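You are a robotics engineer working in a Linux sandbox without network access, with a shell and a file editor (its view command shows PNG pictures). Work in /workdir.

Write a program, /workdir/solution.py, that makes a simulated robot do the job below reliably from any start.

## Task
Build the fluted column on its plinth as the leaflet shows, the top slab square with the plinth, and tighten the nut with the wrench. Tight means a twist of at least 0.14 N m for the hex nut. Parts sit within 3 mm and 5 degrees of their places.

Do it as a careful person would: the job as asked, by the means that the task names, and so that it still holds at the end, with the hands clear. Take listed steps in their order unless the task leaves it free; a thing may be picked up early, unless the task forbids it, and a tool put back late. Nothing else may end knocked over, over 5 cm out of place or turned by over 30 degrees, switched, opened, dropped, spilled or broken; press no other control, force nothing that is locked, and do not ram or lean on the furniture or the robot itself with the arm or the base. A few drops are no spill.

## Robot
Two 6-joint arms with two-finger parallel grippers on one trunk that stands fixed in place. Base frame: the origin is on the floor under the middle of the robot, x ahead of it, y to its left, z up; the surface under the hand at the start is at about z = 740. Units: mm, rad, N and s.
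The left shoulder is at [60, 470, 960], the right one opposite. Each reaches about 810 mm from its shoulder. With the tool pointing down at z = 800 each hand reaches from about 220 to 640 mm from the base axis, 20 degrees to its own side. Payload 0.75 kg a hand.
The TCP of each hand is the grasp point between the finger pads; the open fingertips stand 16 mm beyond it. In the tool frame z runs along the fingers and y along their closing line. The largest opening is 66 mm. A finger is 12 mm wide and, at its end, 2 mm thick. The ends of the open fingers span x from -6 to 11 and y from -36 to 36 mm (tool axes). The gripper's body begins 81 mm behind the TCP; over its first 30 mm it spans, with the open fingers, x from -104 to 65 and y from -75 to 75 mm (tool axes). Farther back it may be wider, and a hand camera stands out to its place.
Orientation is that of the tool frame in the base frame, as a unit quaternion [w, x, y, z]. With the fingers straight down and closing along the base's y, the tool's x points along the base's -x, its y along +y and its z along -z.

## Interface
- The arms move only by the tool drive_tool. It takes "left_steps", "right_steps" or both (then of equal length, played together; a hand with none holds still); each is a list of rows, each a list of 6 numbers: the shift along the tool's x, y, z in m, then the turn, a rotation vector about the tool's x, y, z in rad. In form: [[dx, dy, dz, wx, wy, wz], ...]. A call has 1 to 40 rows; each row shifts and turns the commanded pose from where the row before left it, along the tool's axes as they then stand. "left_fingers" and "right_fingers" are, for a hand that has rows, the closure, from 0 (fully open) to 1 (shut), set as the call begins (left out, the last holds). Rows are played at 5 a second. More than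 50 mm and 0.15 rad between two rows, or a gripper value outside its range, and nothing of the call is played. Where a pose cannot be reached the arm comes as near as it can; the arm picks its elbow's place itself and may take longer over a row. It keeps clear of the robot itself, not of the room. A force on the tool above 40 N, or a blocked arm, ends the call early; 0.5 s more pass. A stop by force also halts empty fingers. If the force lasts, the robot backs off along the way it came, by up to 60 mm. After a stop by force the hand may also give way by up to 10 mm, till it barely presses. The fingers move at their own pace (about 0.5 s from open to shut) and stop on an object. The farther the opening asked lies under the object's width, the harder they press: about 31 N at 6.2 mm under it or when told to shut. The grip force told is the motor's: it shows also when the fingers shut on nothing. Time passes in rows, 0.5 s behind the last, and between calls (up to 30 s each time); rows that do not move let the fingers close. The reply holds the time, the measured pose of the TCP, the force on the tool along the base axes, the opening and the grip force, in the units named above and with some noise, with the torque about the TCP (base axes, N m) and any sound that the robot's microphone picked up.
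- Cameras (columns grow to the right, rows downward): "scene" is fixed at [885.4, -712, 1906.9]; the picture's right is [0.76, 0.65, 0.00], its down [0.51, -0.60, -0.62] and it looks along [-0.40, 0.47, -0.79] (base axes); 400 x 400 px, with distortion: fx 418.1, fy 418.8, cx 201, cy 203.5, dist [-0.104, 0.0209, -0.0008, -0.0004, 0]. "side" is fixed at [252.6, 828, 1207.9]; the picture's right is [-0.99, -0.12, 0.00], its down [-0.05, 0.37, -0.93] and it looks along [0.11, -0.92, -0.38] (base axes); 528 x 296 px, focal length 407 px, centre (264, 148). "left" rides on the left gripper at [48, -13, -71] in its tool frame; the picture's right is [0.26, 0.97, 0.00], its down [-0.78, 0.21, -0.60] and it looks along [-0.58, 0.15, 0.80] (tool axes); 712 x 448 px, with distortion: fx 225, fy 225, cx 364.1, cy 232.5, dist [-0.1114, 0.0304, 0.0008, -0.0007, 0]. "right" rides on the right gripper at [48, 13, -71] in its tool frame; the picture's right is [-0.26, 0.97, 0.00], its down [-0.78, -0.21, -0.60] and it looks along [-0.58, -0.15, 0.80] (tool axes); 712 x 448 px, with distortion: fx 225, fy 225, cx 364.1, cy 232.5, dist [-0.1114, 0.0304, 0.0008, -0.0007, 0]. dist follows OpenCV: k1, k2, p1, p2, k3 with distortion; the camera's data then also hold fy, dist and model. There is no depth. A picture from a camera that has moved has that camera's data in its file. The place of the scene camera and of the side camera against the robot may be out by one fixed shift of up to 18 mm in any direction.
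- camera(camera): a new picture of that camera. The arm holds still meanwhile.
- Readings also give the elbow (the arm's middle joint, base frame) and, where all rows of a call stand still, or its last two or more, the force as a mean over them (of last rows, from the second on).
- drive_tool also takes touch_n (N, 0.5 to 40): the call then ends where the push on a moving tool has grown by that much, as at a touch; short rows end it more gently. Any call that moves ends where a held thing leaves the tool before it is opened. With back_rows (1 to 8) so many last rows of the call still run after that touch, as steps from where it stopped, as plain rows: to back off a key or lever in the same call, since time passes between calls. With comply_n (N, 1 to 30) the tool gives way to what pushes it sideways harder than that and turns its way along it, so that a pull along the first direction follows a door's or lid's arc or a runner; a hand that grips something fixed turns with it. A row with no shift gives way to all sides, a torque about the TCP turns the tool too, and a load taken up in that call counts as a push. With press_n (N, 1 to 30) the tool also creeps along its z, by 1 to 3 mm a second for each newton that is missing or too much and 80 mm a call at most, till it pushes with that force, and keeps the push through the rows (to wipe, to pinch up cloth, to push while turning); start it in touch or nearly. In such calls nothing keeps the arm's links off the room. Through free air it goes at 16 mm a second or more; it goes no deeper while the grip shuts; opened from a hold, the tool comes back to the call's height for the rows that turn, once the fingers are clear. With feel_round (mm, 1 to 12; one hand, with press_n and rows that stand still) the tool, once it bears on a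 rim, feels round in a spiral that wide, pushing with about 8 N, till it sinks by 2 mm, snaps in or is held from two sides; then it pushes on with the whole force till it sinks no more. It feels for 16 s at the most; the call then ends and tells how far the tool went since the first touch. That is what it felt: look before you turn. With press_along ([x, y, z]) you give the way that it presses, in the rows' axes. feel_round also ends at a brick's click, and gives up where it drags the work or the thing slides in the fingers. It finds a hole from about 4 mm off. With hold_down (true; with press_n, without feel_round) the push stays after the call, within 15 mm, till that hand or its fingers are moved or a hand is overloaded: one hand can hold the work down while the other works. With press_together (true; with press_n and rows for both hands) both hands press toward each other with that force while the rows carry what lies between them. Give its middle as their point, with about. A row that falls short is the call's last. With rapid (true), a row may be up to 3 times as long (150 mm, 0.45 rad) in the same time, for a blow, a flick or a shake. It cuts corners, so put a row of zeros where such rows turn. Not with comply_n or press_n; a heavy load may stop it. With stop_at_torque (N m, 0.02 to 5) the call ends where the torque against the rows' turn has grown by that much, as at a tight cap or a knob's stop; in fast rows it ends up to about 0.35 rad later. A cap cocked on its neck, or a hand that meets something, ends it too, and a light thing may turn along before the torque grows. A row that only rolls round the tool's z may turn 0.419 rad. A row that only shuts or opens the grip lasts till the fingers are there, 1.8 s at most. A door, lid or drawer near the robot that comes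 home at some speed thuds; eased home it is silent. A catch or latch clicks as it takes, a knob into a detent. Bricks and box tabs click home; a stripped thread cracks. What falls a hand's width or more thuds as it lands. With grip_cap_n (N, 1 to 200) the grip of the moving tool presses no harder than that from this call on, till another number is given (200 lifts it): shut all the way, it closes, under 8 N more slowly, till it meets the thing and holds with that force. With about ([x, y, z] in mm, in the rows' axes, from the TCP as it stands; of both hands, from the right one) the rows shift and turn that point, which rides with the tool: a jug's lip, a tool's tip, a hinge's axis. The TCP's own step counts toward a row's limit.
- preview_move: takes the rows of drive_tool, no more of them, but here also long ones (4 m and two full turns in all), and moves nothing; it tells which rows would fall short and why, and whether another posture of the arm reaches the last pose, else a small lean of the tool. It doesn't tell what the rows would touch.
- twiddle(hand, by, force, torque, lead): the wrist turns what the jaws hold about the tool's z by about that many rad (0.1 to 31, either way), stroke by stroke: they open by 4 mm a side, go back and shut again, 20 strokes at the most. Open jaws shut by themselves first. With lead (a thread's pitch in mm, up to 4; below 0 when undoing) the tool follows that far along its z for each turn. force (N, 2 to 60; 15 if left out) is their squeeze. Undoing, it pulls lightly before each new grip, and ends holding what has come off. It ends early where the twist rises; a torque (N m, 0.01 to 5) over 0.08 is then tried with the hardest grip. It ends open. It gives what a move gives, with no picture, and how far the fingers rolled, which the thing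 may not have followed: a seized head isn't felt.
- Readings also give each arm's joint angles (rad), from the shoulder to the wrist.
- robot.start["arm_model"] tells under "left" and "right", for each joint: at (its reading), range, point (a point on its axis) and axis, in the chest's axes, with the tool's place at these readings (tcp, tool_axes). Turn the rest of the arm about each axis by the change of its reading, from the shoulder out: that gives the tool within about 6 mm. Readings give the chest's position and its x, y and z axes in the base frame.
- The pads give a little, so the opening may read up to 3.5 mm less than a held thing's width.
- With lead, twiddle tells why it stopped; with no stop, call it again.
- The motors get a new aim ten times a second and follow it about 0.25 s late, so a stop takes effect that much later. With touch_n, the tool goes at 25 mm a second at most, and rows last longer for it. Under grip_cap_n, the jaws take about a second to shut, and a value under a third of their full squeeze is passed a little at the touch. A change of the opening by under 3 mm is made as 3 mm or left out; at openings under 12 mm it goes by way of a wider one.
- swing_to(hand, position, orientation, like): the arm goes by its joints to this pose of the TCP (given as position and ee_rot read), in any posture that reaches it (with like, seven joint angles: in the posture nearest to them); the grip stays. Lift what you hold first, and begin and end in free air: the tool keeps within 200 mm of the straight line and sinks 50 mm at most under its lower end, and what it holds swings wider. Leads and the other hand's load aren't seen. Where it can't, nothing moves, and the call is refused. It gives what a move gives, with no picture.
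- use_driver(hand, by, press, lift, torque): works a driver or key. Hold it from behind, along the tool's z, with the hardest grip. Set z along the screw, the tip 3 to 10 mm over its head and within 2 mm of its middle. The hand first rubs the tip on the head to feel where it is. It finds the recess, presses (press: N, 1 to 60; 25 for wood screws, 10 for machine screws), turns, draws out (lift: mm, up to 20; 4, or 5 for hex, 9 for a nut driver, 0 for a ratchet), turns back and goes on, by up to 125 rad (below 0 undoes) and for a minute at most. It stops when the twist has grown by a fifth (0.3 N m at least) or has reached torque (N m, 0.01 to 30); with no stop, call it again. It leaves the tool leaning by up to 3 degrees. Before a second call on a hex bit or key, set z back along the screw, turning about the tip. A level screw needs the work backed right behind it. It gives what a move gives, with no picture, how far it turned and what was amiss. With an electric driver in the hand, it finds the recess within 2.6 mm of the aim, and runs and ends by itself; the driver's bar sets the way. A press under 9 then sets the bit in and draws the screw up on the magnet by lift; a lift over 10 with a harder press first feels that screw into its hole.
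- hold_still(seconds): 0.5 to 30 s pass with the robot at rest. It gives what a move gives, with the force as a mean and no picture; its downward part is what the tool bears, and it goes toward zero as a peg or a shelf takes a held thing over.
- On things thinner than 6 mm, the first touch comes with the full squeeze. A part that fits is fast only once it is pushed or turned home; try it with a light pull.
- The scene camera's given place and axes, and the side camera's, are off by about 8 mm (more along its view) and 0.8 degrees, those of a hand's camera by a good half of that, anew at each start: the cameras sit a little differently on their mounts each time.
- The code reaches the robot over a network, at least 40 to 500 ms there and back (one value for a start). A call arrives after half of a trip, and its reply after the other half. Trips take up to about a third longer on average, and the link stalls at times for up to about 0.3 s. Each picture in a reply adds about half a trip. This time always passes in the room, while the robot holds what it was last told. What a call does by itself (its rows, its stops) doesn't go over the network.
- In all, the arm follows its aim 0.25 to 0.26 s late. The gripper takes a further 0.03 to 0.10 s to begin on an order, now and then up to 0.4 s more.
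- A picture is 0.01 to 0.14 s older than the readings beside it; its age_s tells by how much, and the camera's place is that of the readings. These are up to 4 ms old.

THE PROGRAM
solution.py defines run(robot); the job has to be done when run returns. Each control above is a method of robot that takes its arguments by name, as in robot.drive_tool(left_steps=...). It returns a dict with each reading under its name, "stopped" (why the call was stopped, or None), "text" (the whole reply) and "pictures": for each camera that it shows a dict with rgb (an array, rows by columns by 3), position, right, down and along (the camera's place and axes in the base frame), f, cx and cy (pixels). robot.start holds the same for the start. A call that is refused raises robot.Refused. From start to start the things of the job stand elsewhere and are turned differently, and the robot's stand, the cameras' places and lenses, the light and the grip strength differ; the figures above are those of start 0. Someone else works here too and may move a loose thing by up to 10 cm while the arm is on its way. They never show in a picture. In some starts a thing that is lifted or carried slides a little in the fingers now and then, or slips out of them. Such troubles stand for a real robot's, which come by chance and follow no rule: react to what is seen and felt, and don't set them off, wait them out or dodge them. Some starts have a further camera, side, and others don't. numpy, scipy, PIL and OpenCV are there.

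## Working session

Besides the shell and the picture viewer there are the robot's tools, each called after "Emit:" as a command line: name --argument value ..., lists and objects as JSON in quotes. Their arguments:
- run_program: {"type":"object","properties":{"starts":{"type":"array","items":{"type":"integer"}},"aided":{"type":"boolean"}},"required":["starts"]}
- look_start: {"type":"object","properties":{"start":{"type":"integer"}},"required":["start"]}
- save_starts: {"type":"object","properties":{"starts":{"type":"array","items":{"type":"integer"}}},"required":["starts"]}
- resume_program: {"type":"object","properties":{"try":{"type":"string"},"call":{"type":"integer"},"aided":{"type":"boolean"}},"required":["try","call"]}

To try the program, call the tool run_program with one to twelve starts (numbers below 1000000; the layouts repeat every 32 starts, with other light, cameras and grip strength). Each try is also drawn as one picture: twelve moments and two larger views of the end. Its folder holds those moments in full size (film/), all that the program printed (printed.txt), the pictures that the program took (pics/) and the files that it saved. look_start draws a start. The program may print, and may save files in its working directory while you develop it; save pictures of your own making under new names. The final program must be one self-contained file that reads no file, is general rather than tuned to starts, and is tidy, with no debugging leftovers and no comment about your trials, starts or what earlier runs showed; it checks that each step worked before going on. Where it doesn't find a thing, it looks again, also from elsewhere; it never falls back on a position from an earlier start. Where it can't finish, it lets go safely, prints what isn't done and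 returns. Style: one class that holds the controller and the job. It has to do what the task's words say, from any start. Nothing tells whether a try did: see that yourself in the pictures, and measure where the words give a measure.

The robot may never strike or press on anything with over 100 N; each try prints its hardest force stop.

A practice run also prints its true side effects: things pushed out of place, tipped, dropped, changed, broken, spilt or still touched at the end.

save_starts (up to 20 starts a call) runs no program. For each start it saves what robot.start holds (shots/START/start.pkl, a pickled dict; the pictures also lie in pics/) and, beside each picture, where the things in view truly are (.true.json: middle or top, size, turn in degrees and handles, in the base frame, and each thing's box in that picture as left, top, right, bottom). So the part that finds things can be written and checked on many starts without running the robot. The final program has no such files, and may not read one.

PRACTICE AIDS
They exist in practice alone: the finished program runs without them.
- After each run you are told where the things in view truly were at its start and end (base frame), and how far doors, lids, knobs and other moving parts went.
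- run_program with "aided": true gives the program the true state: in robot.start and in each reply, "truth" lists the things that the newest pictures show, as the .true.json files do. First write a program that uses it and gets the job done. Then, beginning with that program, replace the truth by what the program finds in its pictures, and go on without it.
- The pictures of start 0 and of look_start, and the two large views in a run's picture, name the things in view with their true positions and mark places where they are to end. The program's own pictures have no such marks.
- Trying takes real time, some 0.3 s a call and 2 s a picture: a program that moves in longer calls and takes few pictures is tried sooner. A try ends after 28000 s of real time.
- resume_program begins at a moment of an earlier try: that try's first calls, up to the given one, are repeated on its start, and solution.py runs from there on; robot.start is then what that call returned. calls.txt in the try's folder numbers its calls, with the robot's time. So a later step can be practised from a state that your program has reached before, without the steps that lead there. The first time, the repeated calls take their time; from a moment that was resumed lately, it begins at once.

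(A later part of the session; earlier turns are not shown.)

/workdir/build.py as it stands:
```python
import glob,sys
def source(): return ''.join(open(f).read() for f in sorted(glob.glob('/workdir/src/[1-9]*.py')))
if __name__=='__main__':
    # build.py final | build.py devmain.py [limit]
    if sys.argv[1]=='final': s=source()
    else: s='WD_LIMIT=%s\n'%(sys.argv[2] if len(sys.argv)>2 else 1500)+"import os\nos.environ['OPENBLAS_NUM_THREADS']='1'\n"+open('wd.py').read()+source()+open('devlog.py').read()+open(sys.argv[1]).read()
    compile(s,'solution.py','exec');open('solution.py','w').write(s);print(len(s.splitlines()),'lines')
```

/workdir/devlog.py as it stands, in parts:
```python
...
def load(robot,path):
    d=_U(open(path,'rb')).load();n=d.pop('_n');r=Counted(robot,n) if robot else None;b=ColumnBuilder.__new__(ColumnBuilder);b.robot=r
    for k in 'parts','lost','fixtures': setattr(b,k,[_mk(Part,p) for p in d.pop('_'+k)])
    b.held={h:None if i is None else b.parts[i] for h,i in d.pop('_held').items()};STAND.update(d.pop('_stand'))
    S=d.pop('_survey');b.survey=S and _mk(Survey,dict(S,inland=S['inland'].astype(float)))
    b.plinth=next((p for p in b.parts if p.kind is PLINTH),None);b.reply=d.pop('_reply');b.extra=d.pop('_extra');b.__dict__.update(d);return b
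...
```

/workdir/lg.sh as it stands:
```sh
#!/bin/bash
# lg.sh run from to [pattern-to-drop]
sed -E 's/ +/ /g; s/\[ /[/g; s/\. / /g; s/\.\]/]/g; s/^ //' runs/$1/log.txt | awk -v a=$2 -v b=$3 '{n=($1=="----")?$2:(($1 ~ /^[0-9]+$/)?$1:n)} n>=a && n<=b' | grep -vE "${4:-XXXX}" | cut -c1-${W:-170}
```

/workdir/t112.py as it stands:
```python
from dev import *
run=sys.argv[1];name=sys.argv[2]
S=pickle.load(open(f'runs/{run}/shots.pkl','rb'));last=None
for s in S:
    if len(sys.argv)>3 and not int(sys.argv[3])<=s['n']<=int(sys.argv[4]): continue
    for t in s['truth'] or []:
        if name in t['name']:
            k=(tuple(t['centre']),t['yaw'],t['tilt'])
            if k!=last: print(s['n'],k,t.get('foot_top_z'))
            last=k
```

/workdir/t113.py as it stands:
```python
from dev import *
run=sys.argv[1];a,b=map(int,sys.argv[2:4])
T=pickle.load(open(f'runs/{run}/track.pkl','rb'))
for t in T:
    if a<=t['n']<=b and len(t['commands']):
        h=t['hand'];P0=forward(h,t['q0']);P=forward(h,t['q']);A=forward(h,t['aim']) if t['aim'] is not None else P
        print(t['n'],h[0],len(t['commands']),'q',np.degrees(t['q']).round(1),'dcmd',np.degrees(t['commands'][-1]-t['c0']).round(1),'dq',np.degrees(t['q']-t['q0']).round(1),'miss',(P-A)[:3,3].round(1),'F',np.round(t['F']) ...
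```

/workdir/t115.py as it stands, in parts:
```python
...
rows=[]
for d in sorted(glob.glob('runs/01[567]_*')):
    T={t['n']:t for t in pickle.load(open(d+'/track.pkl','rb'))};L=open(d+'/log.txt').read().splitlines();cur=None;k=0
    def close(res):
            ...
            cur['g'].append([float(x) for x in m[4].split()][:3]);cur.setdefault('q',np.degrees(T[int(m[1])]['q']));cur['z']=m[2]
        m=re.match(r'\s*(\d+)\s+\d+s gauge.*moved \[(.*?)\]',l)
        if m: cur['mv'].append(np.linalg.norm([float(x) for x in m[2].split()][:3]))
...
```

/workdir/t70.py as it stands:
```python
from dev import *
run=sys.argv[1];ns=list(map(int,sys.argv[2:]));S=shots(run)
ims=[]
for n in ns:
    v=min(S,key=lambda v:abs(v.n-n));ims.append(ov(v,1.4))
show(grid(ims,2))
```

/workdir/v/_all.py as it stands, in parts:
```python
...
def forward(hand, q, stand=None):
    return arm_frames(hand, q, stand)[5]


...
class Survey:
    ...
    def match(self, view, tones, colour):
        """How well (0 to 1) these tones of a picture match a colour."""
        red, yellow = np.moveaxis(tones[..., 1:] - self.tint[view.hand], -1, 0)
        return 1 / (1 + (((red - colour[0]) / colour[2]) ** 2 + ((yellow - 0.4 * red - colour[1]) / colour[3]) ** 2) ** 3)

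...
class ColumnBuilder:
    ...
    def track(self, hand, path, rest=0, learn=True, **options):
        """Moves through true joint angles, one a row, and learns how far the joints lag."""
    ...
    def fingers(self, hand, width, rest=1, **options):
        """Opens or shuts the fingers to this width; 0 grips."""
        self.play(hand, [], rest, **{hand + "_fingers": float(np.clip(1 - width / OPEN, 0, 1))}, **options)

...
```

View /workdir/v/a.png

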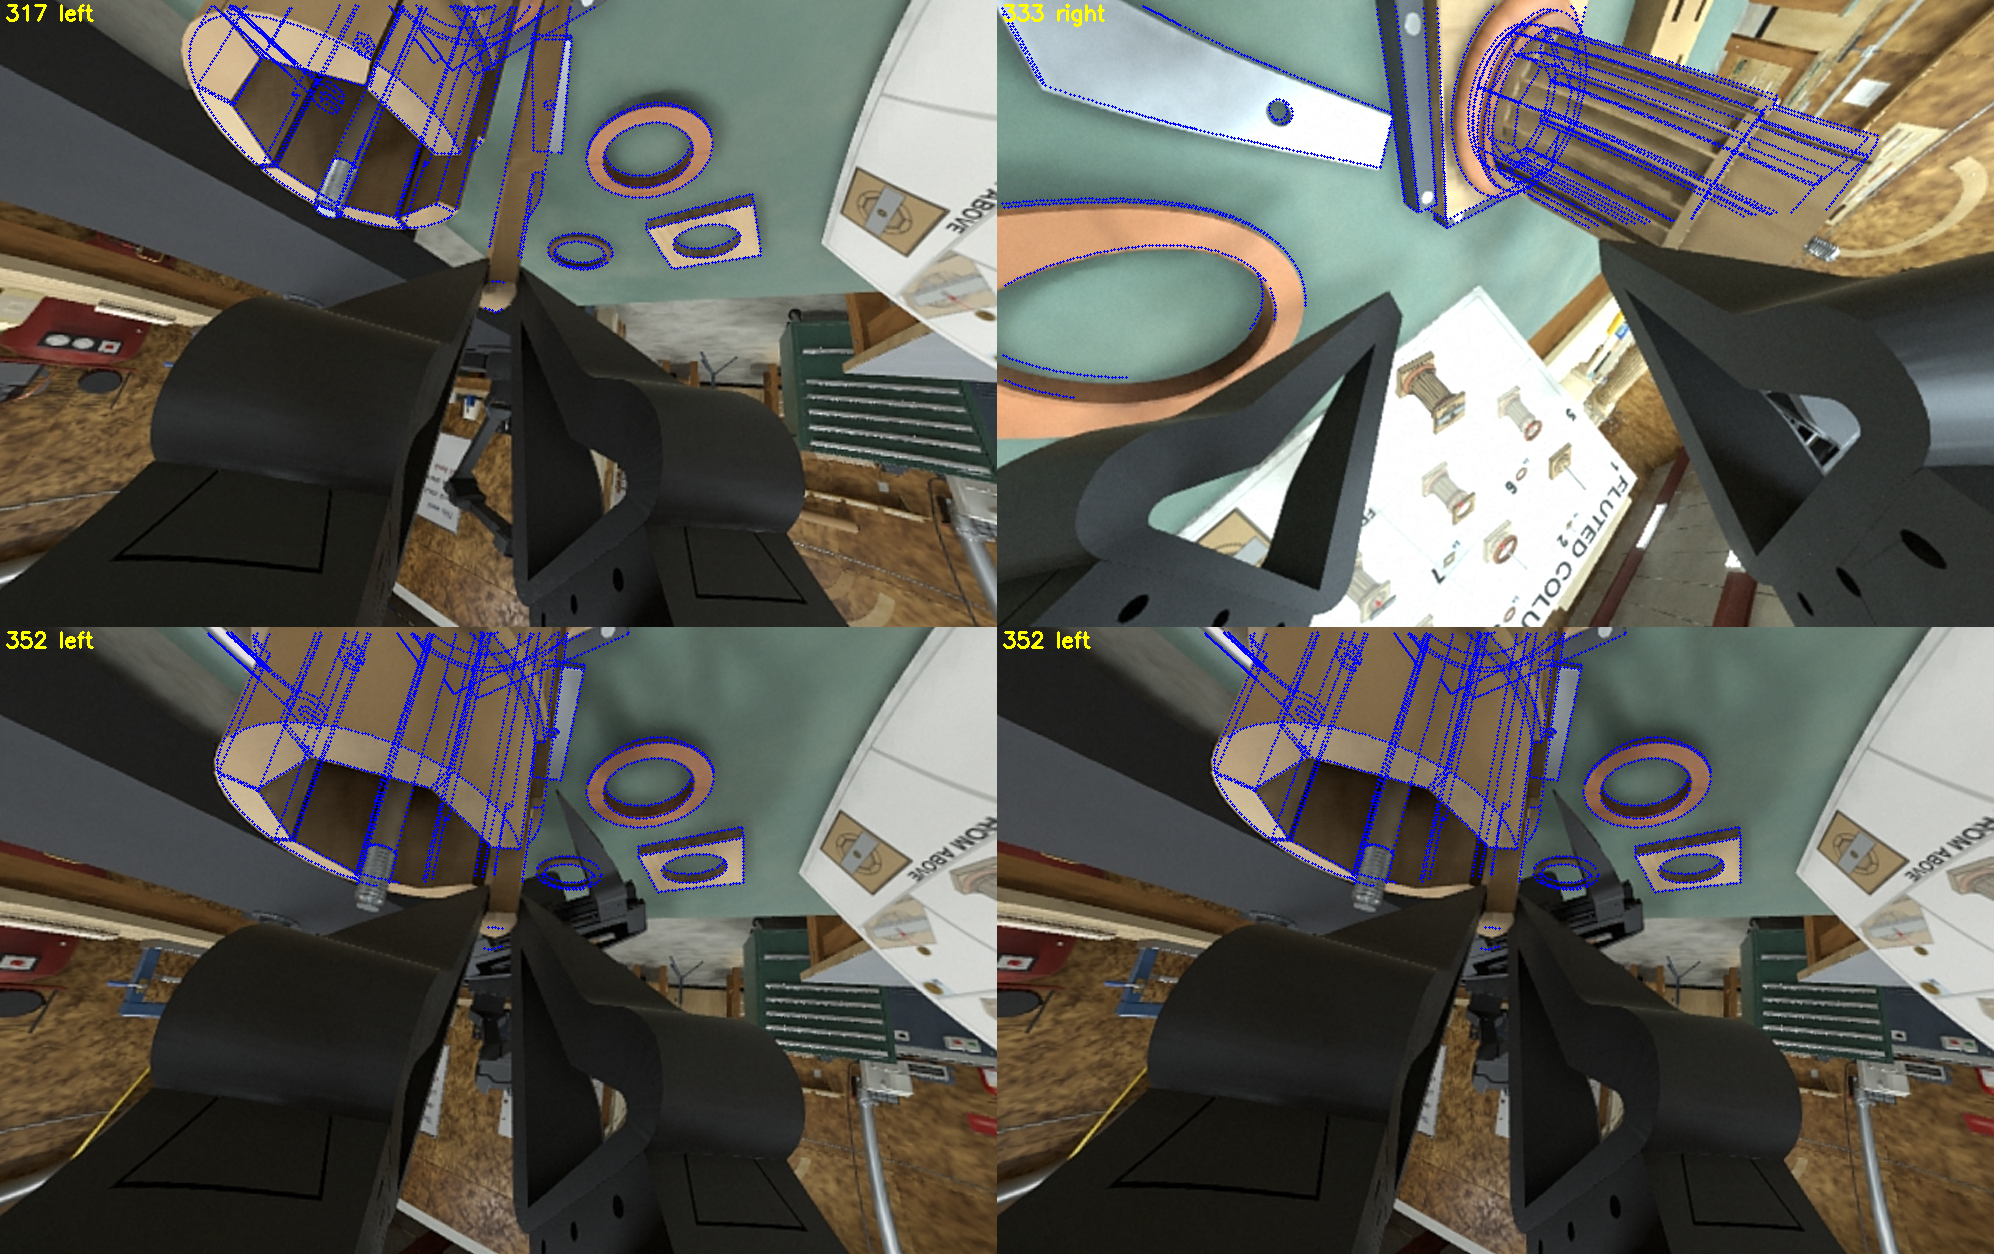

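```bash
cd /workdir && W=175 ./lg.sh 017_start164 534 543 "still_there"; python3 t113.py 017_start164 535 543 | sed -E 's/ +/ /g'; echo; W=175 ./lg.sh 017_start182 273 520 "still_there|guide"; python3 t113.py 017_start182 396 404 | sed -E 's/ +/ /g'; python3 t70.py 017_start164 449 539 541 465
```

```text
534 780s take_stock 20 views fitted 8 missing [] | stave[361, 125, 820] stave[630, 48, 819] flared[625, -237, 746] top sl[616, -420, 745] neck r[344, -349, 747]/ spanne[377, -
538 796s check stave score 0.83 n160 moved [0.3 0.9 0.1 0 -0 0.4]
540 798s check stave score 0.79 n380 moved [-0.8 0.2 0.1 0 -0 0.5]
!! call 543 drive_tool stopped in row 5 (left hand): the held thing left the tool; the commanded pose is now the measured one []
Looking again, because the left arm was stopped: stopped in row 5 (left hand): the held thing left the tool; the commanded pose is now the measured one.
---- 543 803s cpu 54 next: ['fit the stave'] (in doubt)
537 l 17 q [ 43.9 42. 64.3 -41.1 31.4 56.2] dcmd [ 26.1 72.7 -46.9 -36.6 -52. 47.8] dq [ 26. 72.7 -46.6 -37. -51.5 48.1] miss [ 0.2 -1. -0.5] F [-5. 5. 1.]
539 l 4 q [ 43. 46.9 58.2 -39.4 31.6 54.1] dcmd [-1.2 4.8 -6.2 2.2 1.3 -2.6] dq [-0.9 4.9 -6.1 1.6 0.2 -2. ] miss [ 0.7 -1.2 -0.3] F [-10. 8. 0.]
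541 l 6 q [ 42.6 50.5 53.2 -38. 33.1 52.5] dcmd [-0.4 3.9 -5.4 1.4 1.3 -1.6] dq [-0.4 3.7 -5. 1.5 1.5 -1.6] miss [-0.7 0.2 0.2] F [-10. 10. 1.]

273 431s let_go off [-0.7 2.6 1.9 0.8 0.3 -0.7] TRUE [28 -22 109] r35.6 az-38 yaw -44.0 tilt 0
---- 273 431s cpu 29 next: ['fit the stave']
279 441s check stave score 0.59 n150 moved [-0.2 -0.1 0.1 -0 0 -1.1]
281 444s check stave score 0.63 n321 moved [-0.1 0.1 0.1 -0 0.1 -0.1]
285 450s take stave left w9.6 lean -50 cost 4.8 width 8.5 at [592 363 738]
288 459s gauge score 0.75 n160 doubt [0.3 0.7 0.3] moved [-0.5 0.4 0.6 0 0.1 2.1] local [0.8 -0.2 -0 ]
295 468s gauge score 0.81 n79 doubt [0.4 0.8 0.3] moved [0 -0 0.2 0 -0 -0.3] local [0.8 -0.9 -0.2]
298 472s let_go off [-1.9 0.4 -0 -0.2 0.7 8.2] TRUE [1 -35 109] r35.0 az-88 yaw -90.0 tilt 0
Could not fit the stave this time.
---- 298 472s cpu 31 next: ['fit the stave']
298 472s set_aside [] False
Looking again, because there is no way to carry the stave.
---- 298 472s cpu 33 next: ['fit the stave'] (in doubt)
301 480s free_hand left
302 482s free_hand right
366 582s take_stock 20 views fitted 8 missing [] | stave[757, 227, 818] stave[673, 43, 818] flared[542, -136, 745] top sl[596, -302, 744] neck r[435, -304, 742] spanne[330, 92
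370 597s check stave score 0.64 n159 moved [0.7 -1.8 -0.7 -0 0 -2.2]
372 599s check stave score 0.67 n287 moved [-0.2 -0.2 -0.3 0 0 2.4]
379 609s take stave left w9.6 lean -60 cost 7.8 width 8.6 at [674 42 736]
382 612s gauge score 0.75 n169 doubt [0.3 0.8 0.3] moved [-0.6 -0 0 -0 0.3 -0.6] local [0.9 -0.8 -0.3]
388 620s gauge score 0.62 n104 doubt [0.5 0.8 0.3] moved [-0.5 0.1 -0 -0 0.3 -0.6] local [0.6 2.1 0.2]
391 625s let_go off [-1 -0 0.4 -0.3 0.3 -1.6] TRUE [36 1 109] r36.0 az2 yaw 2.0 tilt 0
---- 391 625s cpu 43 next: ['fit the stave']
395 632s check stave score 0.68 n136 moved [-0.2 -0.3 -0.4 -0 0 2 ]
397 635s check stave score 0.70 n291 moved [-0.3 -0.1 -0.1 -0 0 -0 ]
!! call 404 drive_tool stopped in row 5 (left hand): the held thing left the tool; the commanded pose is now the measured one []
Looking again, because the left arm was stopped: stopped in row 5 (left hand): the held thing left the tool; the commanded pose is now the measured one.
---- 404 645s cpu 45 next: ['fit the stave'] (in doubt)
410 654s free_hand left
411 655s free_hand right
475 757s take_stock 20 views fitted 9 missing [] | stave[755, 226, 818] flared[542, -136, 745] top sl[596, -301, 743] neck r[435, -304, 742] spanne[330, 92, 759] strap[679, 52
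479 771s check stave score 0.69 n138 moved [-0.3 -0.5 -0.6 -0 0 0.8]
481 774s check stave score 0.69 n296 moved [-0.6 0.1 -0.2 -0 -0 0.3]
484 779s take stave left w28.8 lean -50 cost 13.8 width 27.7 at [756 226 736]
487 785s gauge score 0.75 n151 doubt [0.6 0.3 0.2] moved [-0 0.3 0.3 0.2 0.1 -0.1] local [0 0 0]
493 794s let_go off [-0.4 -0.5 -0.2 0.3 0.9 -0.2] TRUE [-103 -144 81] r177.0 az-126 yaw 92.0 tilt 0
499 804s check stave score 0.42 n160 moved [1 -1.2 0.4 -0.1 -0.1 3.5]
501 807s check stave score 0.46 n338 moved [0.5 0.5 0.7 -0 -0.2 -0.4]
504 812s take stave right w9.6 lean -40 cost 5.6 width 8.5 at [411 -104 738]
507 816s gauge score 0.69 n166 doubt [0.2 0.7 0.3] moved [1 -0 0.1 0 -0.3 -1 ] local [-0.7 0.2 1.9]
516 827s gauge score 0.55 n118 doubt [0.3 0.8 0.3] moved [-0.4 0.2 0 0 0.2 0.5] local [-0 0.5 1.3]
519 832s let_go off [0.4 0 0.5 -0.1 -0.2 -1.4] TRUE [-26 26 109] r36.8 az135 yaw 135.0 tilt 0
---- 519 832s cpu 55 next: ['fit the neck ring']
396 l 5 q [19.4 50.1 51.2 1.1 28. -2.5] dcmd [ 1.1 5.7 -7.7 -4.9 2.5 6.2] dq [ 0.8 5.6 -7.5 -4.7 2.2 5.9] miss [-1.4 -0.7 -0.1] F [-11. 5. 0.]
398 l 6 q [19.4 55.2 43.9 1.1 30.3 -2.5] dcmd [ 0. 5.1 -7.5 -0.2 2.2 0.3] dq [ 0. 5. -7.3 0. 2.3 -0. ] miss [-1.6 -0.7 -0.7] F [-14. 6. -1.]
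399 l 1 q [19.4 55.2 43.8 1.1 29.7 -2.6] dcmd [ 0. 0. 0. -0.4 -0.6 0.1] dq [ 0. 0.1 -0.1 0. -0.6 -0. ] miss [-0.1 -1.2 0.6] F [-7. 3. 1.]
400 l 1 q [19.4 55.3 43.8 1.1 29.7 -2.6] dcmd [ 0. 0.1 0. -0.1 0. 0. ] dq [ 0. 0. 0. 0. -0. -0.] miss [-0.3 -1.1 0.7] F [-6. 2. 2.]
401 l 1 q [19.4 55.3 43.8 1.1 29.7 -2.6] dcmd [ 0. 0. 0. -0. 0. 0.] dq [-0. 0. -0. -0. 0. -0.] miss [-0.3 -1.1 -0.1] F [-6. 2. 2.]
402 l 1 q [19.4 55.3 43.8 1.1 29.7 -2.6] dcmd [ 0. 0. 0. 0. 0. -0.] dq [ 0. 0. 0. 0. -0. -0.] miss [-0.4 -1.1 -0.2] F [-6. 2. 2.]
```

View /workdir/v/a.png

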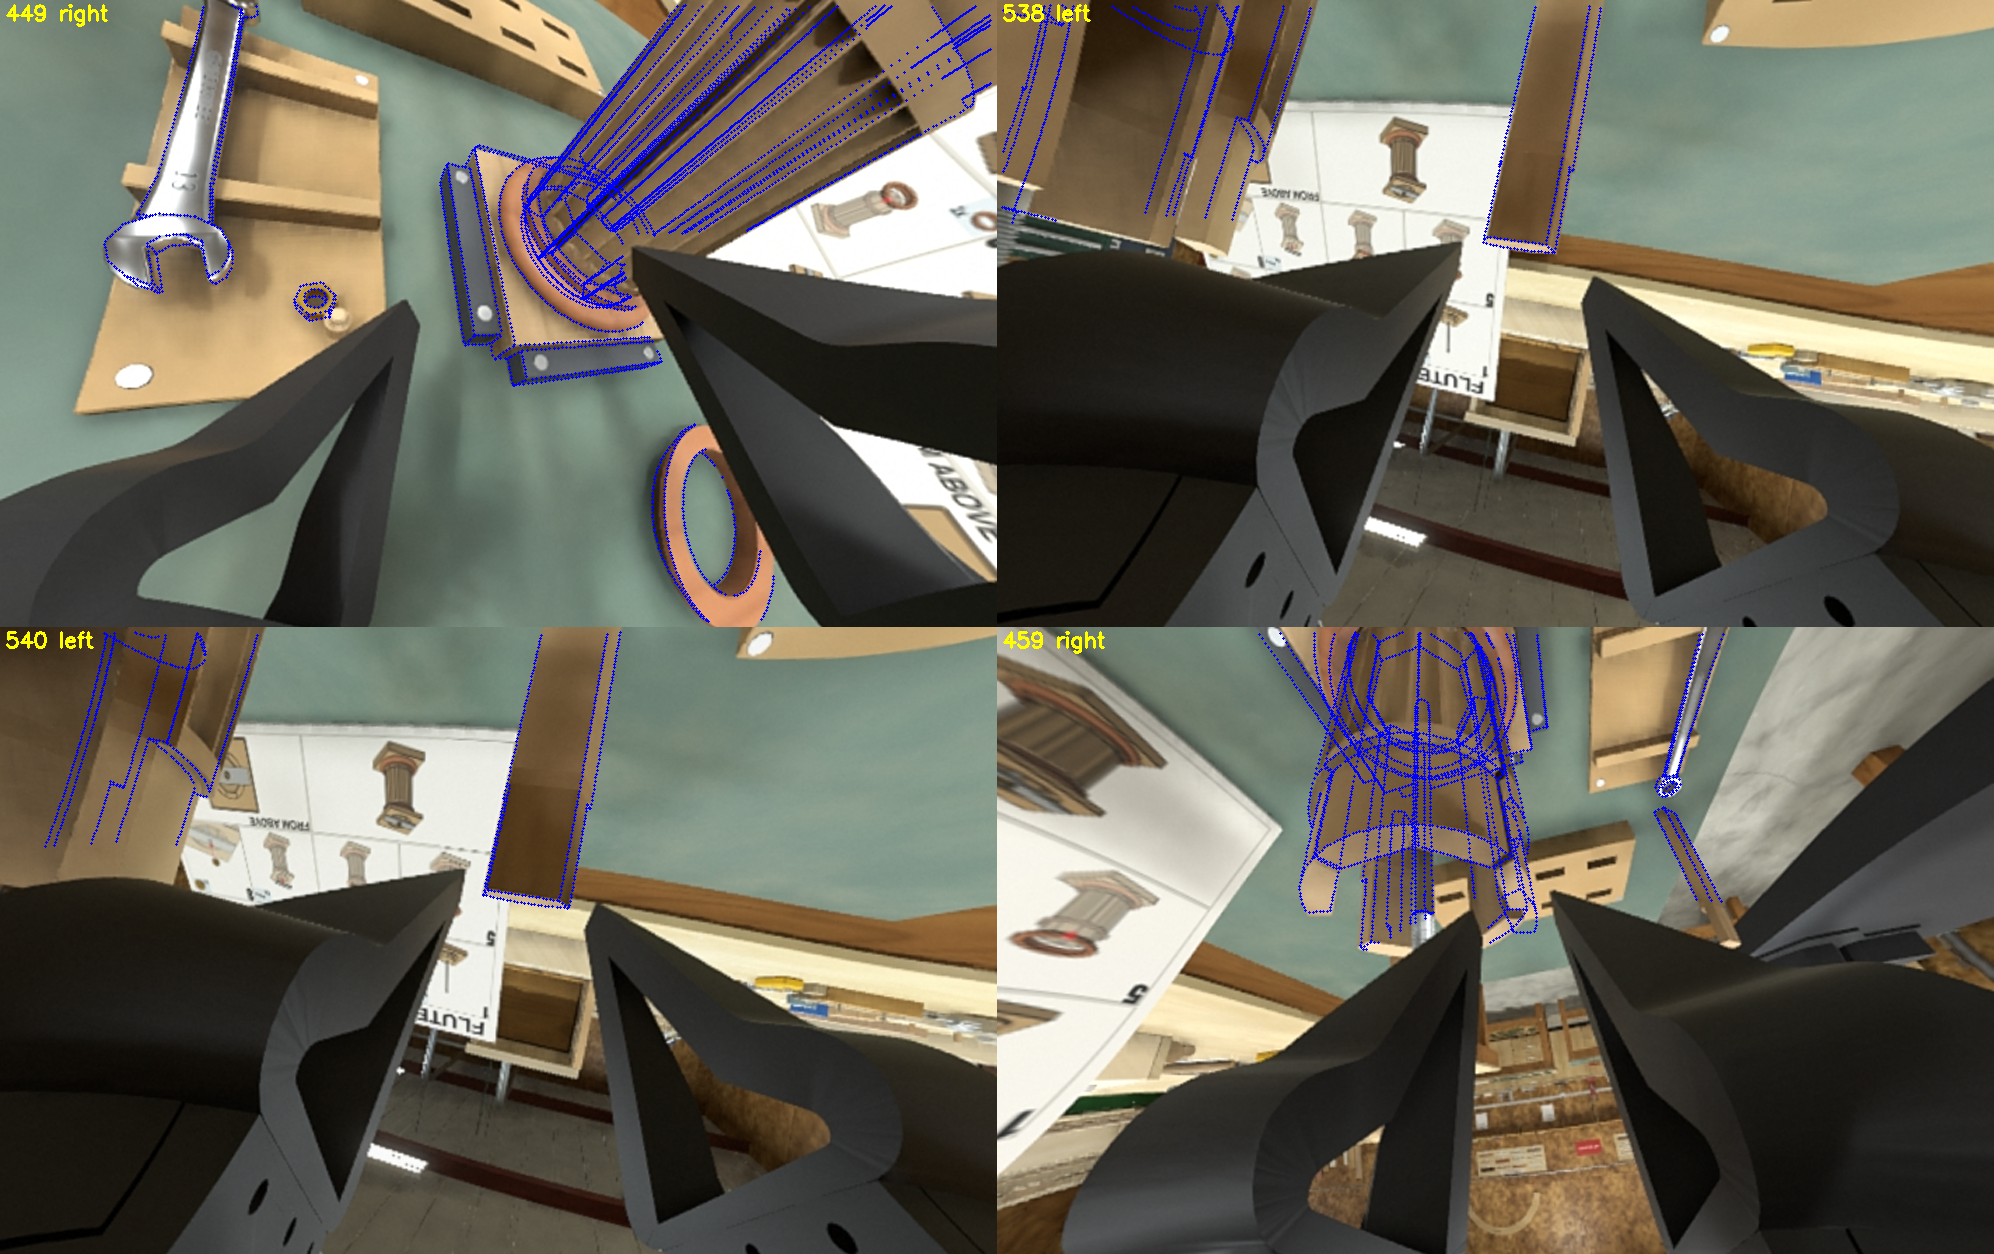

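```bash
cd /workdir && cat > t116.py <<'E'
from dev import *
import re,collections
C=collections.Counter()
for d in sorted(glob.glob('runs/01[567]_*')):
    TT=pickle.load(open(d+'/track.pkl','rb'));T={t['n']:t for t in TT};L=open(d+'/log.txt').read().splitlines()
    for i,l in enumerate(L):
        m=re.match(r'\s*(\d+)\s+\d+s check\s+stave',l)
        if m and re.match(r'\s*(\d+)\s+\d+s check\s+stave',L[i-1]):
            n=int(m[1]);t=[t for t in TT if t['n']<n][-1];w=t['w']-13;h=t['hand'];P=forward(h,t['q']);lean=np.degrees(np.arccos(-P[2,2]))
            res='ok';mv=None;g=[t['w'] for t in TT if t['n']>n and t['opt'].get(h+'_fingers')==1][:1]
            for l2 in L[i+1:i+5]:
                if 'Looking' in l2: res=l2[22:].replace('the commanded pose is now the measured one','')[:90];break
                m2=re.search(r'gauge.*moved \[(.*?)\]',l2)
                if m2: mv=np.array([float(x) for x in m2[1].split()]);break
            C[round(w/4)*4,res=='ok']+=1
            if w>20 or res!='ok' or np.abs(mv[:3]).max()>4: print(d[5:],n,h[0],'w%.1f'%w,'lean%.0f'%lean,'grip',g,mv if res=='ok' else res)
print(C)
E
python3 t116.py | sed -E 's/ +/ /g'
```

```text
015_start101 281 r w28.4 lean37 grip [27.7] [-0.5 -0.2 1. -0. 0.1 0.1]
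015_start102 193 r w28.5 lean30 grip [27.8] [-2.3 -1.9 -0.7 -0.5 0.5 1. ]
015_start102 297 r w28.9 lean20 grip [27.8] [-1.9 -0.1 -0.1 0.2 0.3 0.2]
015_start102 321 r w26.8 lean60 grip [25.8] [-0.2 -0.1 0.3 0.1 0. 2.8]
015_start102 480 l w28.2 lean40 grip [27.8] [ 0.1 -0.8 0. 0.1 -0. 0.2]
015_start102 504 l w28.9 lean81 grip [27.8] the left arm was stopped: stopped in row 12 (left hand): the held thing left the tool; .
015_start102 586 l w29.0 lean38 grip [27.8] [ 1.4 -0.1 2.6 0.1 -0.6 -0.3]
015_start104 375 l w28.6 lean30 grip [27.7] [ 0.5 0.2 0.3 -0. 0. 0.2]
015_start104 397 l w28.8 lean40 grip [27.7] [ 2.6 -0.7 1.4 -0.2 0.6 -0.3]
015_start109 136 l w9.7 lean32 grip [8.4] [ 0.9 1. -4.2 -0.3 -0.2 0.5]
015_start109 224 l w9.2 lean30 grip [8.8] [-7.1 4.2 -0.5 1.5 2.3 0. ]
015_start109 269 l w9.7 lean40 grip [8.6] [ 2.2 -8.6 -1. -2.1 -0.6 -1.8]
015_start109 365 l w28.6 lean30 grip [27.7] [-0.6 -1.1 0.4 -0.3 0.1 0.1]
015_start109 392 r w9.4 lean31 grip [8.1] [ 3. -4.4 -2.3 -0.5 -1. -2.2]
015_start109 422 l w28.8 lean39 grip [27.7] [ 0.5 -0.4 -0.1 -0.3 -0.1 -0.3]
015_start115 159 l w9.4 lean63 grip [8.3] [-12.5 -3.9 -0.6 0.1 4.6 -3.3]
015_start115 262 l w28.8 lean31 grip [27.9] [-0.6 -0.1 0.1 0. 0.2 0.3]
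015_start115 357 r w29.0 lean38 grip [27.9] [-0.2 0.9 0.6 0.5 0. -1.3]
015_start115 454 r w31.7 lean11 grip [30.1] [-3.6 -0.3 0.4 0.2 1. -0.8]
015_start115 556 l w30.9 lean23 grip [25.3] the stave is not between the fingers.
015_start115 636 l w29.0 lean38 grip [27.9] [-0.9 -0.9 -0.9 -0.3 0.1 -0.1]
015_start116 391 r w9.6 lean16 grip [8.7] [-0.5 -4.6 1.7 -0.9 -0.1 0.5]
015_start116 421 l w28.6 lean39 grip [27.7] [-0.2 -0.1 0.2 0.1 -0.1 0.6]
015_start124 240 l w28.4 lean29 grip [27.7] [ 0.8 -1.4 -0.6 -0.5 -0.1 0.4]
015_start96 100 l w9.8 lean31 grip [8.6] [-1.6 1.7 -4.5 -1.1 0.7 1.7]
015_start96 218 l w9.6 lean41 grip [8.5] [ 1.2 4.2 4.2 1.1 -0.5 2. ]
015_start96 251 l w9.6 lean49 grip [0.0] the stave is not between the fingers.
015_start96 332 l w9.8 lean50 grip [27.8] the left arm cannot reach that far.
015_start96 462 l w28.7 lean41 grip [27.8] the left arm was stopped: stopped in row 15 (left hand): the held thing left the tool; .
015_start97 315 l w9.6 lean3 grip [8.9] [-0.4 0.6 -4.4 -0.3 0.1 1.2]
015_start97 408 l w9.6 lean2 grip [8.9] [-0.2 2.2 -4.1 0.1 -0.1 -1.5]
015_start98 393 l w28.3 lean41 grip [27.9] [ 0.8 -0.5 -0.2 -0.4 -0.1 -0.7]
015_start99 252 l w9.4 lean3 grip [8.7] [-0. -0.2 -4.1 -0.7 -0.3 0.3]
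015_start99 282 l w9.6 lean22 grip [8.6] [-7.9 9.5 -3.6 2.1 2.6 1.2]
016_start132 394 l w27.3 lean52 grip [25.8] [-1.2 -0.3 0.3 -0.1 0.2 0.5]
016_start138 286 l w31.5 lean60 grip [0.0] the stave is not between the fingers.
016_start138 364 l w31.1 lean40 grip [30.0] [-0.4 0. -0.1 -0.1 0.1 -0. ]
016_start138 383 l w31.1 lean21 grip [30.0] [-4.3 -0.2 0.5 -0.3 1.3 0.6]
016_start139 144 l w31.0 lean33 grip [29.8] [-3. 0.3 -4.6 -0.5 -3. 6.6]
016_start139 380 l w31.5 lean61 grip [28.0] [-0.6 0.7 -0. 0. -0.2 -2.6]
016_start139 498 l w31.5 lean9 grip [30.1] [ 0.2 -0.4 -0.1 -0.4 -0.1 0.1]
016_start139 518 l w31.2 lean28 grip [30.1] [-1. -0.4 -1.1 -0.6 -0.2 -0.1]
016_start139 567 l w31.5 lean11 grip [27.2] the left arm was stopped: stopped in row 3 (left hand): the held thing left the tool; .
016_start139 649 l w31.6 lean11 grip [27.7] the left arm was stopped: stopped in row 3 (left hand): the held thing left the tool; .
016_start139 730 l w31.0 lean9 grip [28.5] [-0. -0.9 0.2 -0.4 0.1 -1.3]
016_start140 208 l w9.7 lean22 grip [8.5] [ 1.6 -11.7 0.4 -4.3 -0.8 -0.3]
016_start140 265 l w28.8 lean40 grip [27.8] [ 0.7 2. 0.2 0.6 -0. 0.3]
016_start143 258 l w28.8 lean33 grip [27.8] [-0. -1. 0.3 -0.3 0. -0.4]
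016_start144 272 l w28.2 lean31 grip [27.8] [-0.8 0.6 0.2 0.2 0.2 -0.1]
016_start150 313 l w28.5 lean51 grip [27.9] [-0.1 1.9 1.4 0.8 0.7 1.5]
016_start150 338 r w9.4 lean42 grip [8.5] [ 0.8 5.7 1.3 1.6 -0.3 -2.1]
016_start155 311 l w28.5 lean41 grip [27.9] [-0.5 -1.3 0. -0.7 0.1 -0. ]
016_start157 220 l w9.8 lean39 grip [8.5] the left arm was stopped: stopped in row 5 (left hand): the held thing left the tool; .
016_start157 452 l w29.2 lean40 grip [27.5] [0.4 0.9 0.5 0.4 0. 0.7]
016_start157 581 l w31.5 lean30 grip [29.6] [-0.2 0.6 -0.8 -0.2 1.8 -5.1]
016_start157 601 l w30.9 lean20 grip [29.2] [ 2.2 -1.1 -0.6 0. 0.2 7.2]
016_start157 644 r w30.9 lean50 grip [30.3] [-0.1 0.2 -0.7 0.2 -0.1 -0.4]
017_start161 304 l w28.4 lean31 grip [27.8] [ 0.9 0.7 -0. 0.1 -0.2 -0.7]
017_start161 355 l w9.8 lean14 grip [8.5] [ 0.8 -4.6 -4.1 -1.6 -0.2 -1.5]
017_start164 106 r w8.6 lean41 grip [8.4] [-0.2 -6.6 -6.9 1. 0.1 -3.6]
017_start164 133 r w10.0 lean39 grip [8.4] [-0.3 12.4 0.4 3.6 -0.2 1.1]
017_start164 459 r w9.3 lean29 grip [0.0] the stave is not between the fingers.
017_start164 540 l w26.8 lean52 grip [25.2] the left arm was stopped: stopped in row 5 (left hand): the held thing left the tool; .
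017_start164 752 r w30.9 lean68 grip [30.0] [-0. 0.4 -0.8 0.1 -0. 0.2]
017_start171 77 r w29.0 lean46 grip [27.7] the right arm was stopped: stopped in row 26 (right hand): the held thing left the tool; 
017_start171 349 l w31.5 lean60 grip [29.8] the stave is not to be seen in the hand.
017_start171 455 l w31.1 lean29 grip [30.0] [-0.2 -0.8 -0.5 -0.3 0.2 0.4]
017_start171 509 l w31.5 lean9 grip [30.0] [ 0.6 -0.3 0.3 -0.2 -0.3 0.7]
017_start171 526 l w31.1 lean29 grip [29.8] [-0.6 0.8 -0.5 0.1 0.9 -7.2]
017_start171 578 r w31.1 lean20 grip [29.8] [-0.1 -0.4 -0.2 0.1 0.2 0. ]
017_start172 102 l w8.2 lean22 grip [8.4] [ 3.5 -22. 0.3 -7.4 -1.2 -0.5]
017_start172 282 l w28.6 lean41 grip [28.0] [ 0.3 0.2 0.4 0.2 -0. 0.7]
017_start176 436 l w28.3 lean31 grip [27.8] [-0.2 0.4 0.5 0.2 0.1 -0. ]
017_start179 318 l w28.8 lean51 grip [27.7] [ 0.2 1.3 0. 0.6 -0. -0.1]
017_start179 380 l w28.6 lean41 grip [27.7] [ 0.2 0.1 -0. -0. -0. 1. ]
017_start179 405 r w31.3 lean10 grip [30.0] [-0.9 0.1 -0.3 0.1 0. 0.7]
017_start182 397 l w28.6 lean51 grip [27.7] the left arm was stopped: stopped in row 5 (left hand): the held thing left the tool; .
017_start182 481 l w28.9 lean51 grip [27.7] [-0. 0.3 0.3 0.2 0.1 -0.1]
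017_start187 156 l w9.6 lean39 grip [8.6] [-0.4 4.4 -1.9 0.5 -0.1 1.8]
017_start187 296 l w28.6 lean42 grip [27.8] [ 0.4 -0.1 -0.1 0.1 -0. 1.4]
Counter({(8, True): 297, (28, True): 30, (32, True): 17, (12, True): 12, (28, False): 5, (32, False): 5, (8, False): 4})
```

```bash
cd /workdir && W=150 ./lg.sh 017_start161 550 930 "still_there|guide"; python3 t112.py 017_start161 nut 550 1300
```

```text
550 975s let_go off [-0.5 -0.6 -0 0.1 0.1 -0.5] TRUE [-1 1 195] r1.4 az135 yaw -88.0 tilt 0
---- 550 975s cpu 50 next: ['fit the nut']
561 999s inspect_nut score 0.48 n173 tilt 62 z 10.6 TRUE c[0.04 0.42 0.93] yaw -90.0 tilt 57
565 1011s check nut score 0.52 n77 moved [0.2 0.5 -0.1 8.3 -0.8 9.3]
567 1013s check nut score 0.54 n159 moved [0.3 0.6 -0.6 11.2 -2.9 8.9]
Looking again, because the nut is not between the fingers.
---- 573 1022s cpu 53 next: ['fit the nut'] (in doubt)
577 1033s free_hand left
578 1035s free_hand right
642 1146s take_stock 20 views fitted 14 missing [] | spanne[284, 289, 759] nut[351, 200, 751]
653 1175s inspect_nut score 0.52 n176 tilt 90 z 11.2 TRUE c[-0.52 0.23 0.83] yaw -78.0 tilt 90
653 1175s set_aside [] False
659 1193s check nut score 0.73 n70 moved [0 0.2 0.1 2.2 0 -0 ]
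661 1196s check nut score 0.63 n147 moved [-0.1 0.5 -0 -1 -0 -0 ]
665 1202s take nut left w15.0 lean -80 cost 13.6 width 13.8 at [354 200 751]
669 1212s let_go off [-1.6 -1 -1.5 0.7 -1.5 1.1] TRUE [-77 -121 6] r143.4 az-122 yaw -78.0 tilt 90
669 1212s tug_clear nut
678 1231s inspect_nut score 0.50 n220 tilt 88 z 6.7 TRUE c[-0.57 0.51 -0.84] yaw -78.0 tilt 90
678 1231s set_aside [] False
Looking again, because there is no way to carry the nut.
---- 678 1231s cpu 65 next: ['fit the nut'] (in doubt)
681 1242s free_hand left
682 1243s free_hand right
746 1353s take_stock 20 views fitted 14 missing [] | spanne[284, 289, 758] nut[388, 116, 747]
755 1379s inspect_nut score 0.53 n215 tilt 90 z 6.2 TRUE c[0.3 1.16 -0.25] yaw -78.0 tilt 90
755 1379s set_aside [] False
759 1387s check nut score 0.61 n79 moved [-0.4 0.4 -0.3 -1.9 0 0 ]
761 1389s check nut score 0.58 n156 moved [-0.3 0.2 -0.7 -0.6 0 -0 ]
765 1395s take nut left w15.0 lean 40 cost 9.4 width 13.8 at [391 117 745]
769 1402s let_go off [-0 3.3 -1.3 11.7 0.4 -0.9] TRUE [-87 -143 7] r167.4 az-121 yaw -80.0 tilt 90
769 1402s tug_clear nut
778 1419s inspect_nut score 0.52 n223 tilt 90 z 5.7 TRUE c[-0.08 0.57 1.33] yaw -80.0 tilt 90
778 1419s set_aside [] False
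782 1429s check nut score 0.70 n44 moved [0 0.6 -0.1 -5.9 0 -0 ]
784 1431s check nut score 0.71 n100 moved [0.3 -0.1 -0.1 -2 0 -0 ]
789 1439s take nut left w15.0 lean -70 cost 9.8 width 13.8 at [375 96 745]
793 1445s let_go off [-0.2 0.9 0.5 0.2 -0.5 -0.5] TRUE [-112 -142 7] r180.9 az-128 yaw -80.0 tilt 90
793 1445s tug_clear nut
802 1457s inspect_nut score 0.55 n221 tilt 89 z 6.7 TRUE c[-0.43 0.07 0.26] yaw -80.0 tilt 90
806 1468s check spanner score 0.47 n200 moved [0.6 0.6 0.2 -0 0 -0.1]
808 1470s check spanner score 0.46 n446 moved [-0.8 -0 1.8 -0 0 0.1]
815 1480s take spanner left w12.5 lean -30 cost 6.5 width 12.2 at [287 213 756]
818 1486s gauge score 0.45 n236 doubt [0.1 0.3 0.5] moved [-0.6 0.2 -1.8 -1.6 1.5 0 ] local [0 0 0]
827 1500s let_go off [0.4 0.1 -0.8 0.4 1.7 0.5] TRUE [-53 -300 4] r304.6 az-100 yaw -43.0 tilt 1
827 1500s set_aside ['spanner'] True
836 1520s inspect_nut score 0.52 n243 tilt 90 z 6.0 TRUE c[0.14 0.66 0.95] yaw -80.0 tilt 90
836 1520s set_aside [] False
840 1528s check nut score 0.59 n70 moved [-0.1 -0.7 -0.2 -4.3 0 -0 ]
842 1530s check nut score 0.63 n151 moved [-0.8 -0.1 0.1 -0.3 0 -0 ]
845 1536s take nut left w15.0 lean -80 cost 8.4 width 12.2 at [357 97 745]
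849 1542s let_go off [-0.3 1.6 -1.6 -0.1 1.4 0.2] TRUE [-135 -141 6] r195.2 az-134 yaw 48.0 tilt 90
849 1542s tug_clear nut
858 1564s inspect_nut score 0.49 n244 tilt 90 z 5.4 TRUE c[0.65 0.25 0.58] yaw 48.0 tilt 90
858 1564s set_aside [] False
862 1576s check nut score 0.63 n71 moved [0 0.7 -0.2 -3.5 -0 -0 ]
864 1579s check nut score 0.64 n151 moved [0.5 0.1 0.1 0.6 -0 -0 ]
869 1586s take nut left w15.0 lean -80 cost 8.8 width 13.8 at [333 97 744]
873 1594s let_go off [0.1 -0 -0.4 0 -0.5 -0.4] TRUE [-111 -141 6] r179.4 az-128 yaw 48.0 tilt 90
873 1594s tug_clear nut
882 1610s inspect_nut score 0.57 n194 tilt 90 z 6.0 TRUE c[0.25 -0.05 -0.05] yaw 48.0 tilt 90
882 1610s set_aside [] False
886 1623s check nut score 0.64 n79 moved [0.3 0 0.1 4.2 -0 -0 ]
888 1626s check nut score 0.57 n161 moved [0.3 -0.3 -0.7 -3.7 0 -0 ]
892 1632s take nut left w15.0 lean 40 cost 8.3 width 13.8 at [358 99 745]
896 1638s let_go off [0.1 -0.9 -0.6 0.2 -0.6 -0.1] TRUE [-90 -150 6] r174.9 az-121 yaw 48.0 tilt 90
896 1638s tug_clear nut
905 1653s inspect_nut score 0.55 n196 tilt 90 z 5.7 TRUE c[-0.24 0.72 0.27] yaw 48.0 tilt 90
905 1653s set_aside [] False
909 1665s check nut score 0.71 n45 moved [-0 -0.8 -0.4 6.1 -0 -0 ]
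911 1668s check nut score 0.70 n102 moved [-0.7 0.1 -0.2 0.4 -0 -0 ]
914 1673s take nut left w15.0 lean -70 cost 10.1 width 13.8 at [372 89 744]
918 1680s let_go off [3.5 -0.5 0.9 -0.6 0.3 -0.8] TRUE [-113 -141 6] r180.7 az-129 yaw -78.0 tilt 90
918 1680s tug_clear nut
Looking again, because the nut could not be fetched.
---- 918 1680s cpu 100 next: ['fit the nut'] (in doubt)
921 1690s free_hand left
922 1691s free_hand right
555 ((346.0, 194.0, 753.0), -90.0, 57) [744.0, 761.0]
613 ((350.0, 202.0, 752.0), -78.0, 90) [742.0, 761.0]
669 ((387.0, 119.0, 746.0), -78.0, 90) [737.0, 756.0]
769 ((378.0, 98.0, 747.0), -80.0, 90) [737.0, 756.0]
793 ((353.0, 99.0, 747.0), -80.0, 90) [737.0, 756.0]
849 ((330.0, 100.0, 746.0), 48.0, 90) [740.0, 753.0]
873 ((354.0, 100.0, 746.0), 48.0, 90) [740.0, 753.0]
896 ((375.0, 91.0, 746.0), 48.0, 90) [740.0, 753.0]
918 ((352.0, 100.0, 746.0), -78.0, 90) [740.0, 753.0]
1008 ((327.0, 100.0, 746.0), 46.0, 90) [740.0, 753.0]
1030 ((301.0, 102.0, 746.0), 43.0, 90) [740.0, 753.0]
1052 ((329.0, 102.0, 746.0), -75.0, 90) [740.0, 753.0]
1075 ((304.0, 104.0, 746.0), 40.0, 90) [740.0, 753.0]
1097 ((331.0, 104.0, 746.0), 46.0, 90) [740.0, 753.0]
1120 ((306.0, 104.0, 746.0), 39.0, 90) [740.0, 753.0]
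1142 ((282.0, 96.0, 746.0), 43.0, 90) [740.0, 753.0]
```

```bash
cd /workdir && W=150 ./lg.sh 017_start182 771 907 "still_there"; python3 t112.py 017_start182 nut 700 910; W=150 ./lg.sh 017_start179 570 696 "still_there|guide"; python3 t112.py 017_start179 nut 500 700; cat t84.py
```

```text
771 1261s let_go off [0.6 -0.3 -0.2 -0 -0.1 -0 ] TRUE [0 1 195] r1.0 az90 yaw 92.0 tilt 0
---- 771 1261s cpu 76 next: ['fit the nut']
784 1283s inspect_nut score 0.63 n242 tilt 43 z 12.2 TRUE c[0.29 -1.09 -2.45] yaw -93.0 tilt 41
790 1299s check nut score 0.54 n71 moved [0.8 0.4 -0.4 7.4 -0.2 -1.3]
792 1302s check nut score 0.58 n152 moved [0.4 -0.8 -0.8 3.4 -3.1 6.8]
Looking again, because the nut is not between the fingers.
---- 796 1307s cpu 79 next: ['fit the nut'] (in doubt)
800 1317s free_hand left
801 1318s free_hand right
865 1420s take_stock 20 views fitted 14 missing [] | spanne[331, 92, 759] nut[370, 1, 745]
874 1442s inspect_nut score 0.74 n225 tilt 0 z 5.5 TRUE c[-0.6 -0.1 -0.6] yaw -92.0 tilt 0
878 1448s check nut score 0.67 n75 moved [0.3 -0.4 -0.4 0 -0 -1.7]
880 1450s check nut score 0.67 n118 moved [-0 -0.5 -0.7 0 0 0.8]
883 1455s take nut left w13.0 lean -30 cost 7.2 width 12.1 at [372 0 742]
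890 1469s gauge score 0.62 n89 doubt [0.3 0.4 0.2] moved [0 0.4 0.6 0.8 1.9 0.7] local [0.9 -0.1 -0.3]
894 1472s gauge score 0.67 n83 doubt [0.3 0.4 0.2] moved [0.3 -0.7 -0.3 -0.9 -2.1 1.2] local [1.4 0 -0.8]
894 1472s watch dist 181 elev 26 az-own 115
899 1478s guide z212.5 calls 5 off [-0.5 -0.1 -0.6 0.1 -0.1 -0.4] F[-7 8 -3]
900 1480s guide z205.3 calls 1 off [-0.8 -0.3 0.3 0.2 0.1 -0 ] F[-1 -0 8]
902 1480s gauge score 0.61 n83 doubt [0.3 0.4 0.2] moved [0.2 0 0 -1.4 0.3 2.3] local [1.7 -0.2 -0.9]
907 1490s let_go off [-0 -0.2 0.1 -1.2 -0 -0.1] TRUE [0 -1 209] r1.0 az-90 yaw -168.0 tilt 0
---- 907 1490s cpu 88 next: ['run the nut down']
907 1490s plan_strokes left lean -40 sweep 60 cost 10.8
729 ((373.0, -3.0, 752.0), -93.0, 41) [744.0, 760.0]
804 ((373.0, -1.0, 748.0), -92.0, 0) [745.0, 751.0]
887 ((513.0, 43.0, 959.0), -103.0, 0) [956.0, 962.0]
890 ((513.0, 43.0, 957.0), -103.0, 0) [954.0, 960.0]
893 ((513.0, 43.0, 956.0), -103.0, 1) [953.0, 959.0]
901 ((516.0, 40.0, 948.0), -105.0, 0) [945.0, 952.0]
906 ((515.0, 40.0, 948.0), -168.0, 0) [945.0, 951.0]
570 935s let_go off [-0.5 0.6 0.1 -1.1 0.3 0 ] TRUE [0 -1 195] r1.0 az-90 yaw 92.0 tilt 0
---- 570 935s cpu 76 next: ['fit the nut']
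583 960s inspect_nut score 0.35 n201 tilt 0 z 3.9 TRUE c[-20.3 -22.83 0.95] yaw -90.0 tilt 0
583 960s set_aside [] False
Looking again, because the nut is not where it was expected.
---- 587 974s cpu 81 next: ['fit the nut'] (in doubt)
590 981s free_hand right
591 982s free_hand left
655 1085s take_stock 20 views fitted 14 missing [] | spanne[333, 38, 761] nut[370, -37, 748]
664 1106s inspect_nut score 0.81 n231 tilt 0 z 6.1 TRUE c[0.82 0.24 -1.27] yaw -90.0 tilt 0
668 1117s check nut score 0.78 n56 moved [0.2 -0.1 -0 0 -0 -1.2]
670 1119s check nut score 0.76 n118 moved [0.1 0.5 -0.5 0 -0 -1.1]
675 1127s take nut right w13.0 lean -40 cost 6.0 width 12.0 at [370 -37 747]
679 1134s gauge score 0.75 n39 doubt [0.3 0.5 0.3] moved [0.1 0.1 0.1 -0 -0 -0 ] local [-0.5 -0.6 1.1]
683 1139s gauge score 0.65 n102 doubt [0.2 0.4 0.1] moved [-0.3 0.6 -0.5 -0.6 -1 3.1] local [-0.6 -0.9 1 ]
683 1139s watch dist 172 elev 29 az-own -179
691 1148s gauge score 0.64 n94 doubt [0.3 0.4 0.1] moved [0.4 0.1 0.2 -0.5 2.5 -3.9] local [-0.3 -0.3 0.8]
696 1156s let_go off [-0.3 -0.4 0.4 -0.2 0.8 -0.8] TRUE [-1 -1 208] r1.4 az-135 yaw 166.0 tilt 0
---- 696 1156s cpu 90 next: ['run the nut down']
696 1156s plan_strokes right lean -40 sweep 60 cost 11.0
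500 ((390.0, -12.0, 748.0), -91.0, 0) [745.0, 751.0]
580 ((371.0, -34.0, 748.0), -90.0, 0) [745.0, 751.0]
679 ((517.0, -12.0, 958.0), -135.0, 1) [955.0, 961.0]
682 ((516.0, -12.0, 956.0), -135.0, 1) [952.0, 959.0]
683 ((516.0, -12.0, 955.0), -135.0, 1) [952.0, 959.0]
690 ((515.0, -11.0, 948.0), -138.0, 0) [945.0, 952.0]
695 ((515.0, -11.0, 948.0), 166.0, 0) [945.0, 951.0]
"""crops round the nut: t84.py run n... (raw and overlay)"""
from dev import *
run=sys.argv[1];ns=list(map(int,sys.argv[2:]));S=shots(run);ims=[]
for n in ns:
    v=min(S,key=lambda v:abs(v.n-n));P=v.items[0][1];c=apply(P,(0,0,200));sp=[p for k,p,h,ih in v.items if k is SPANNER][0]
    c=(c+sp[:3,3])/2 if np.linalg.norm(c-sp[:3,3])<60 else sp[:3,3]
    a=overlay(v,[],4,centre=c,r=56);b=overlay(v,[(k.mesh,p) for k,p,h,ih in v.items if k in(SPANNER,NUT,STRAP)],4,centre=c,r=56)
    cv2.putText(a,'%d %s'%(v.n,v.hand),(5,20),0,.7,(255,255,0),2);ims.append(np.vstack([a,b]))
show(grid(ims,4))
```

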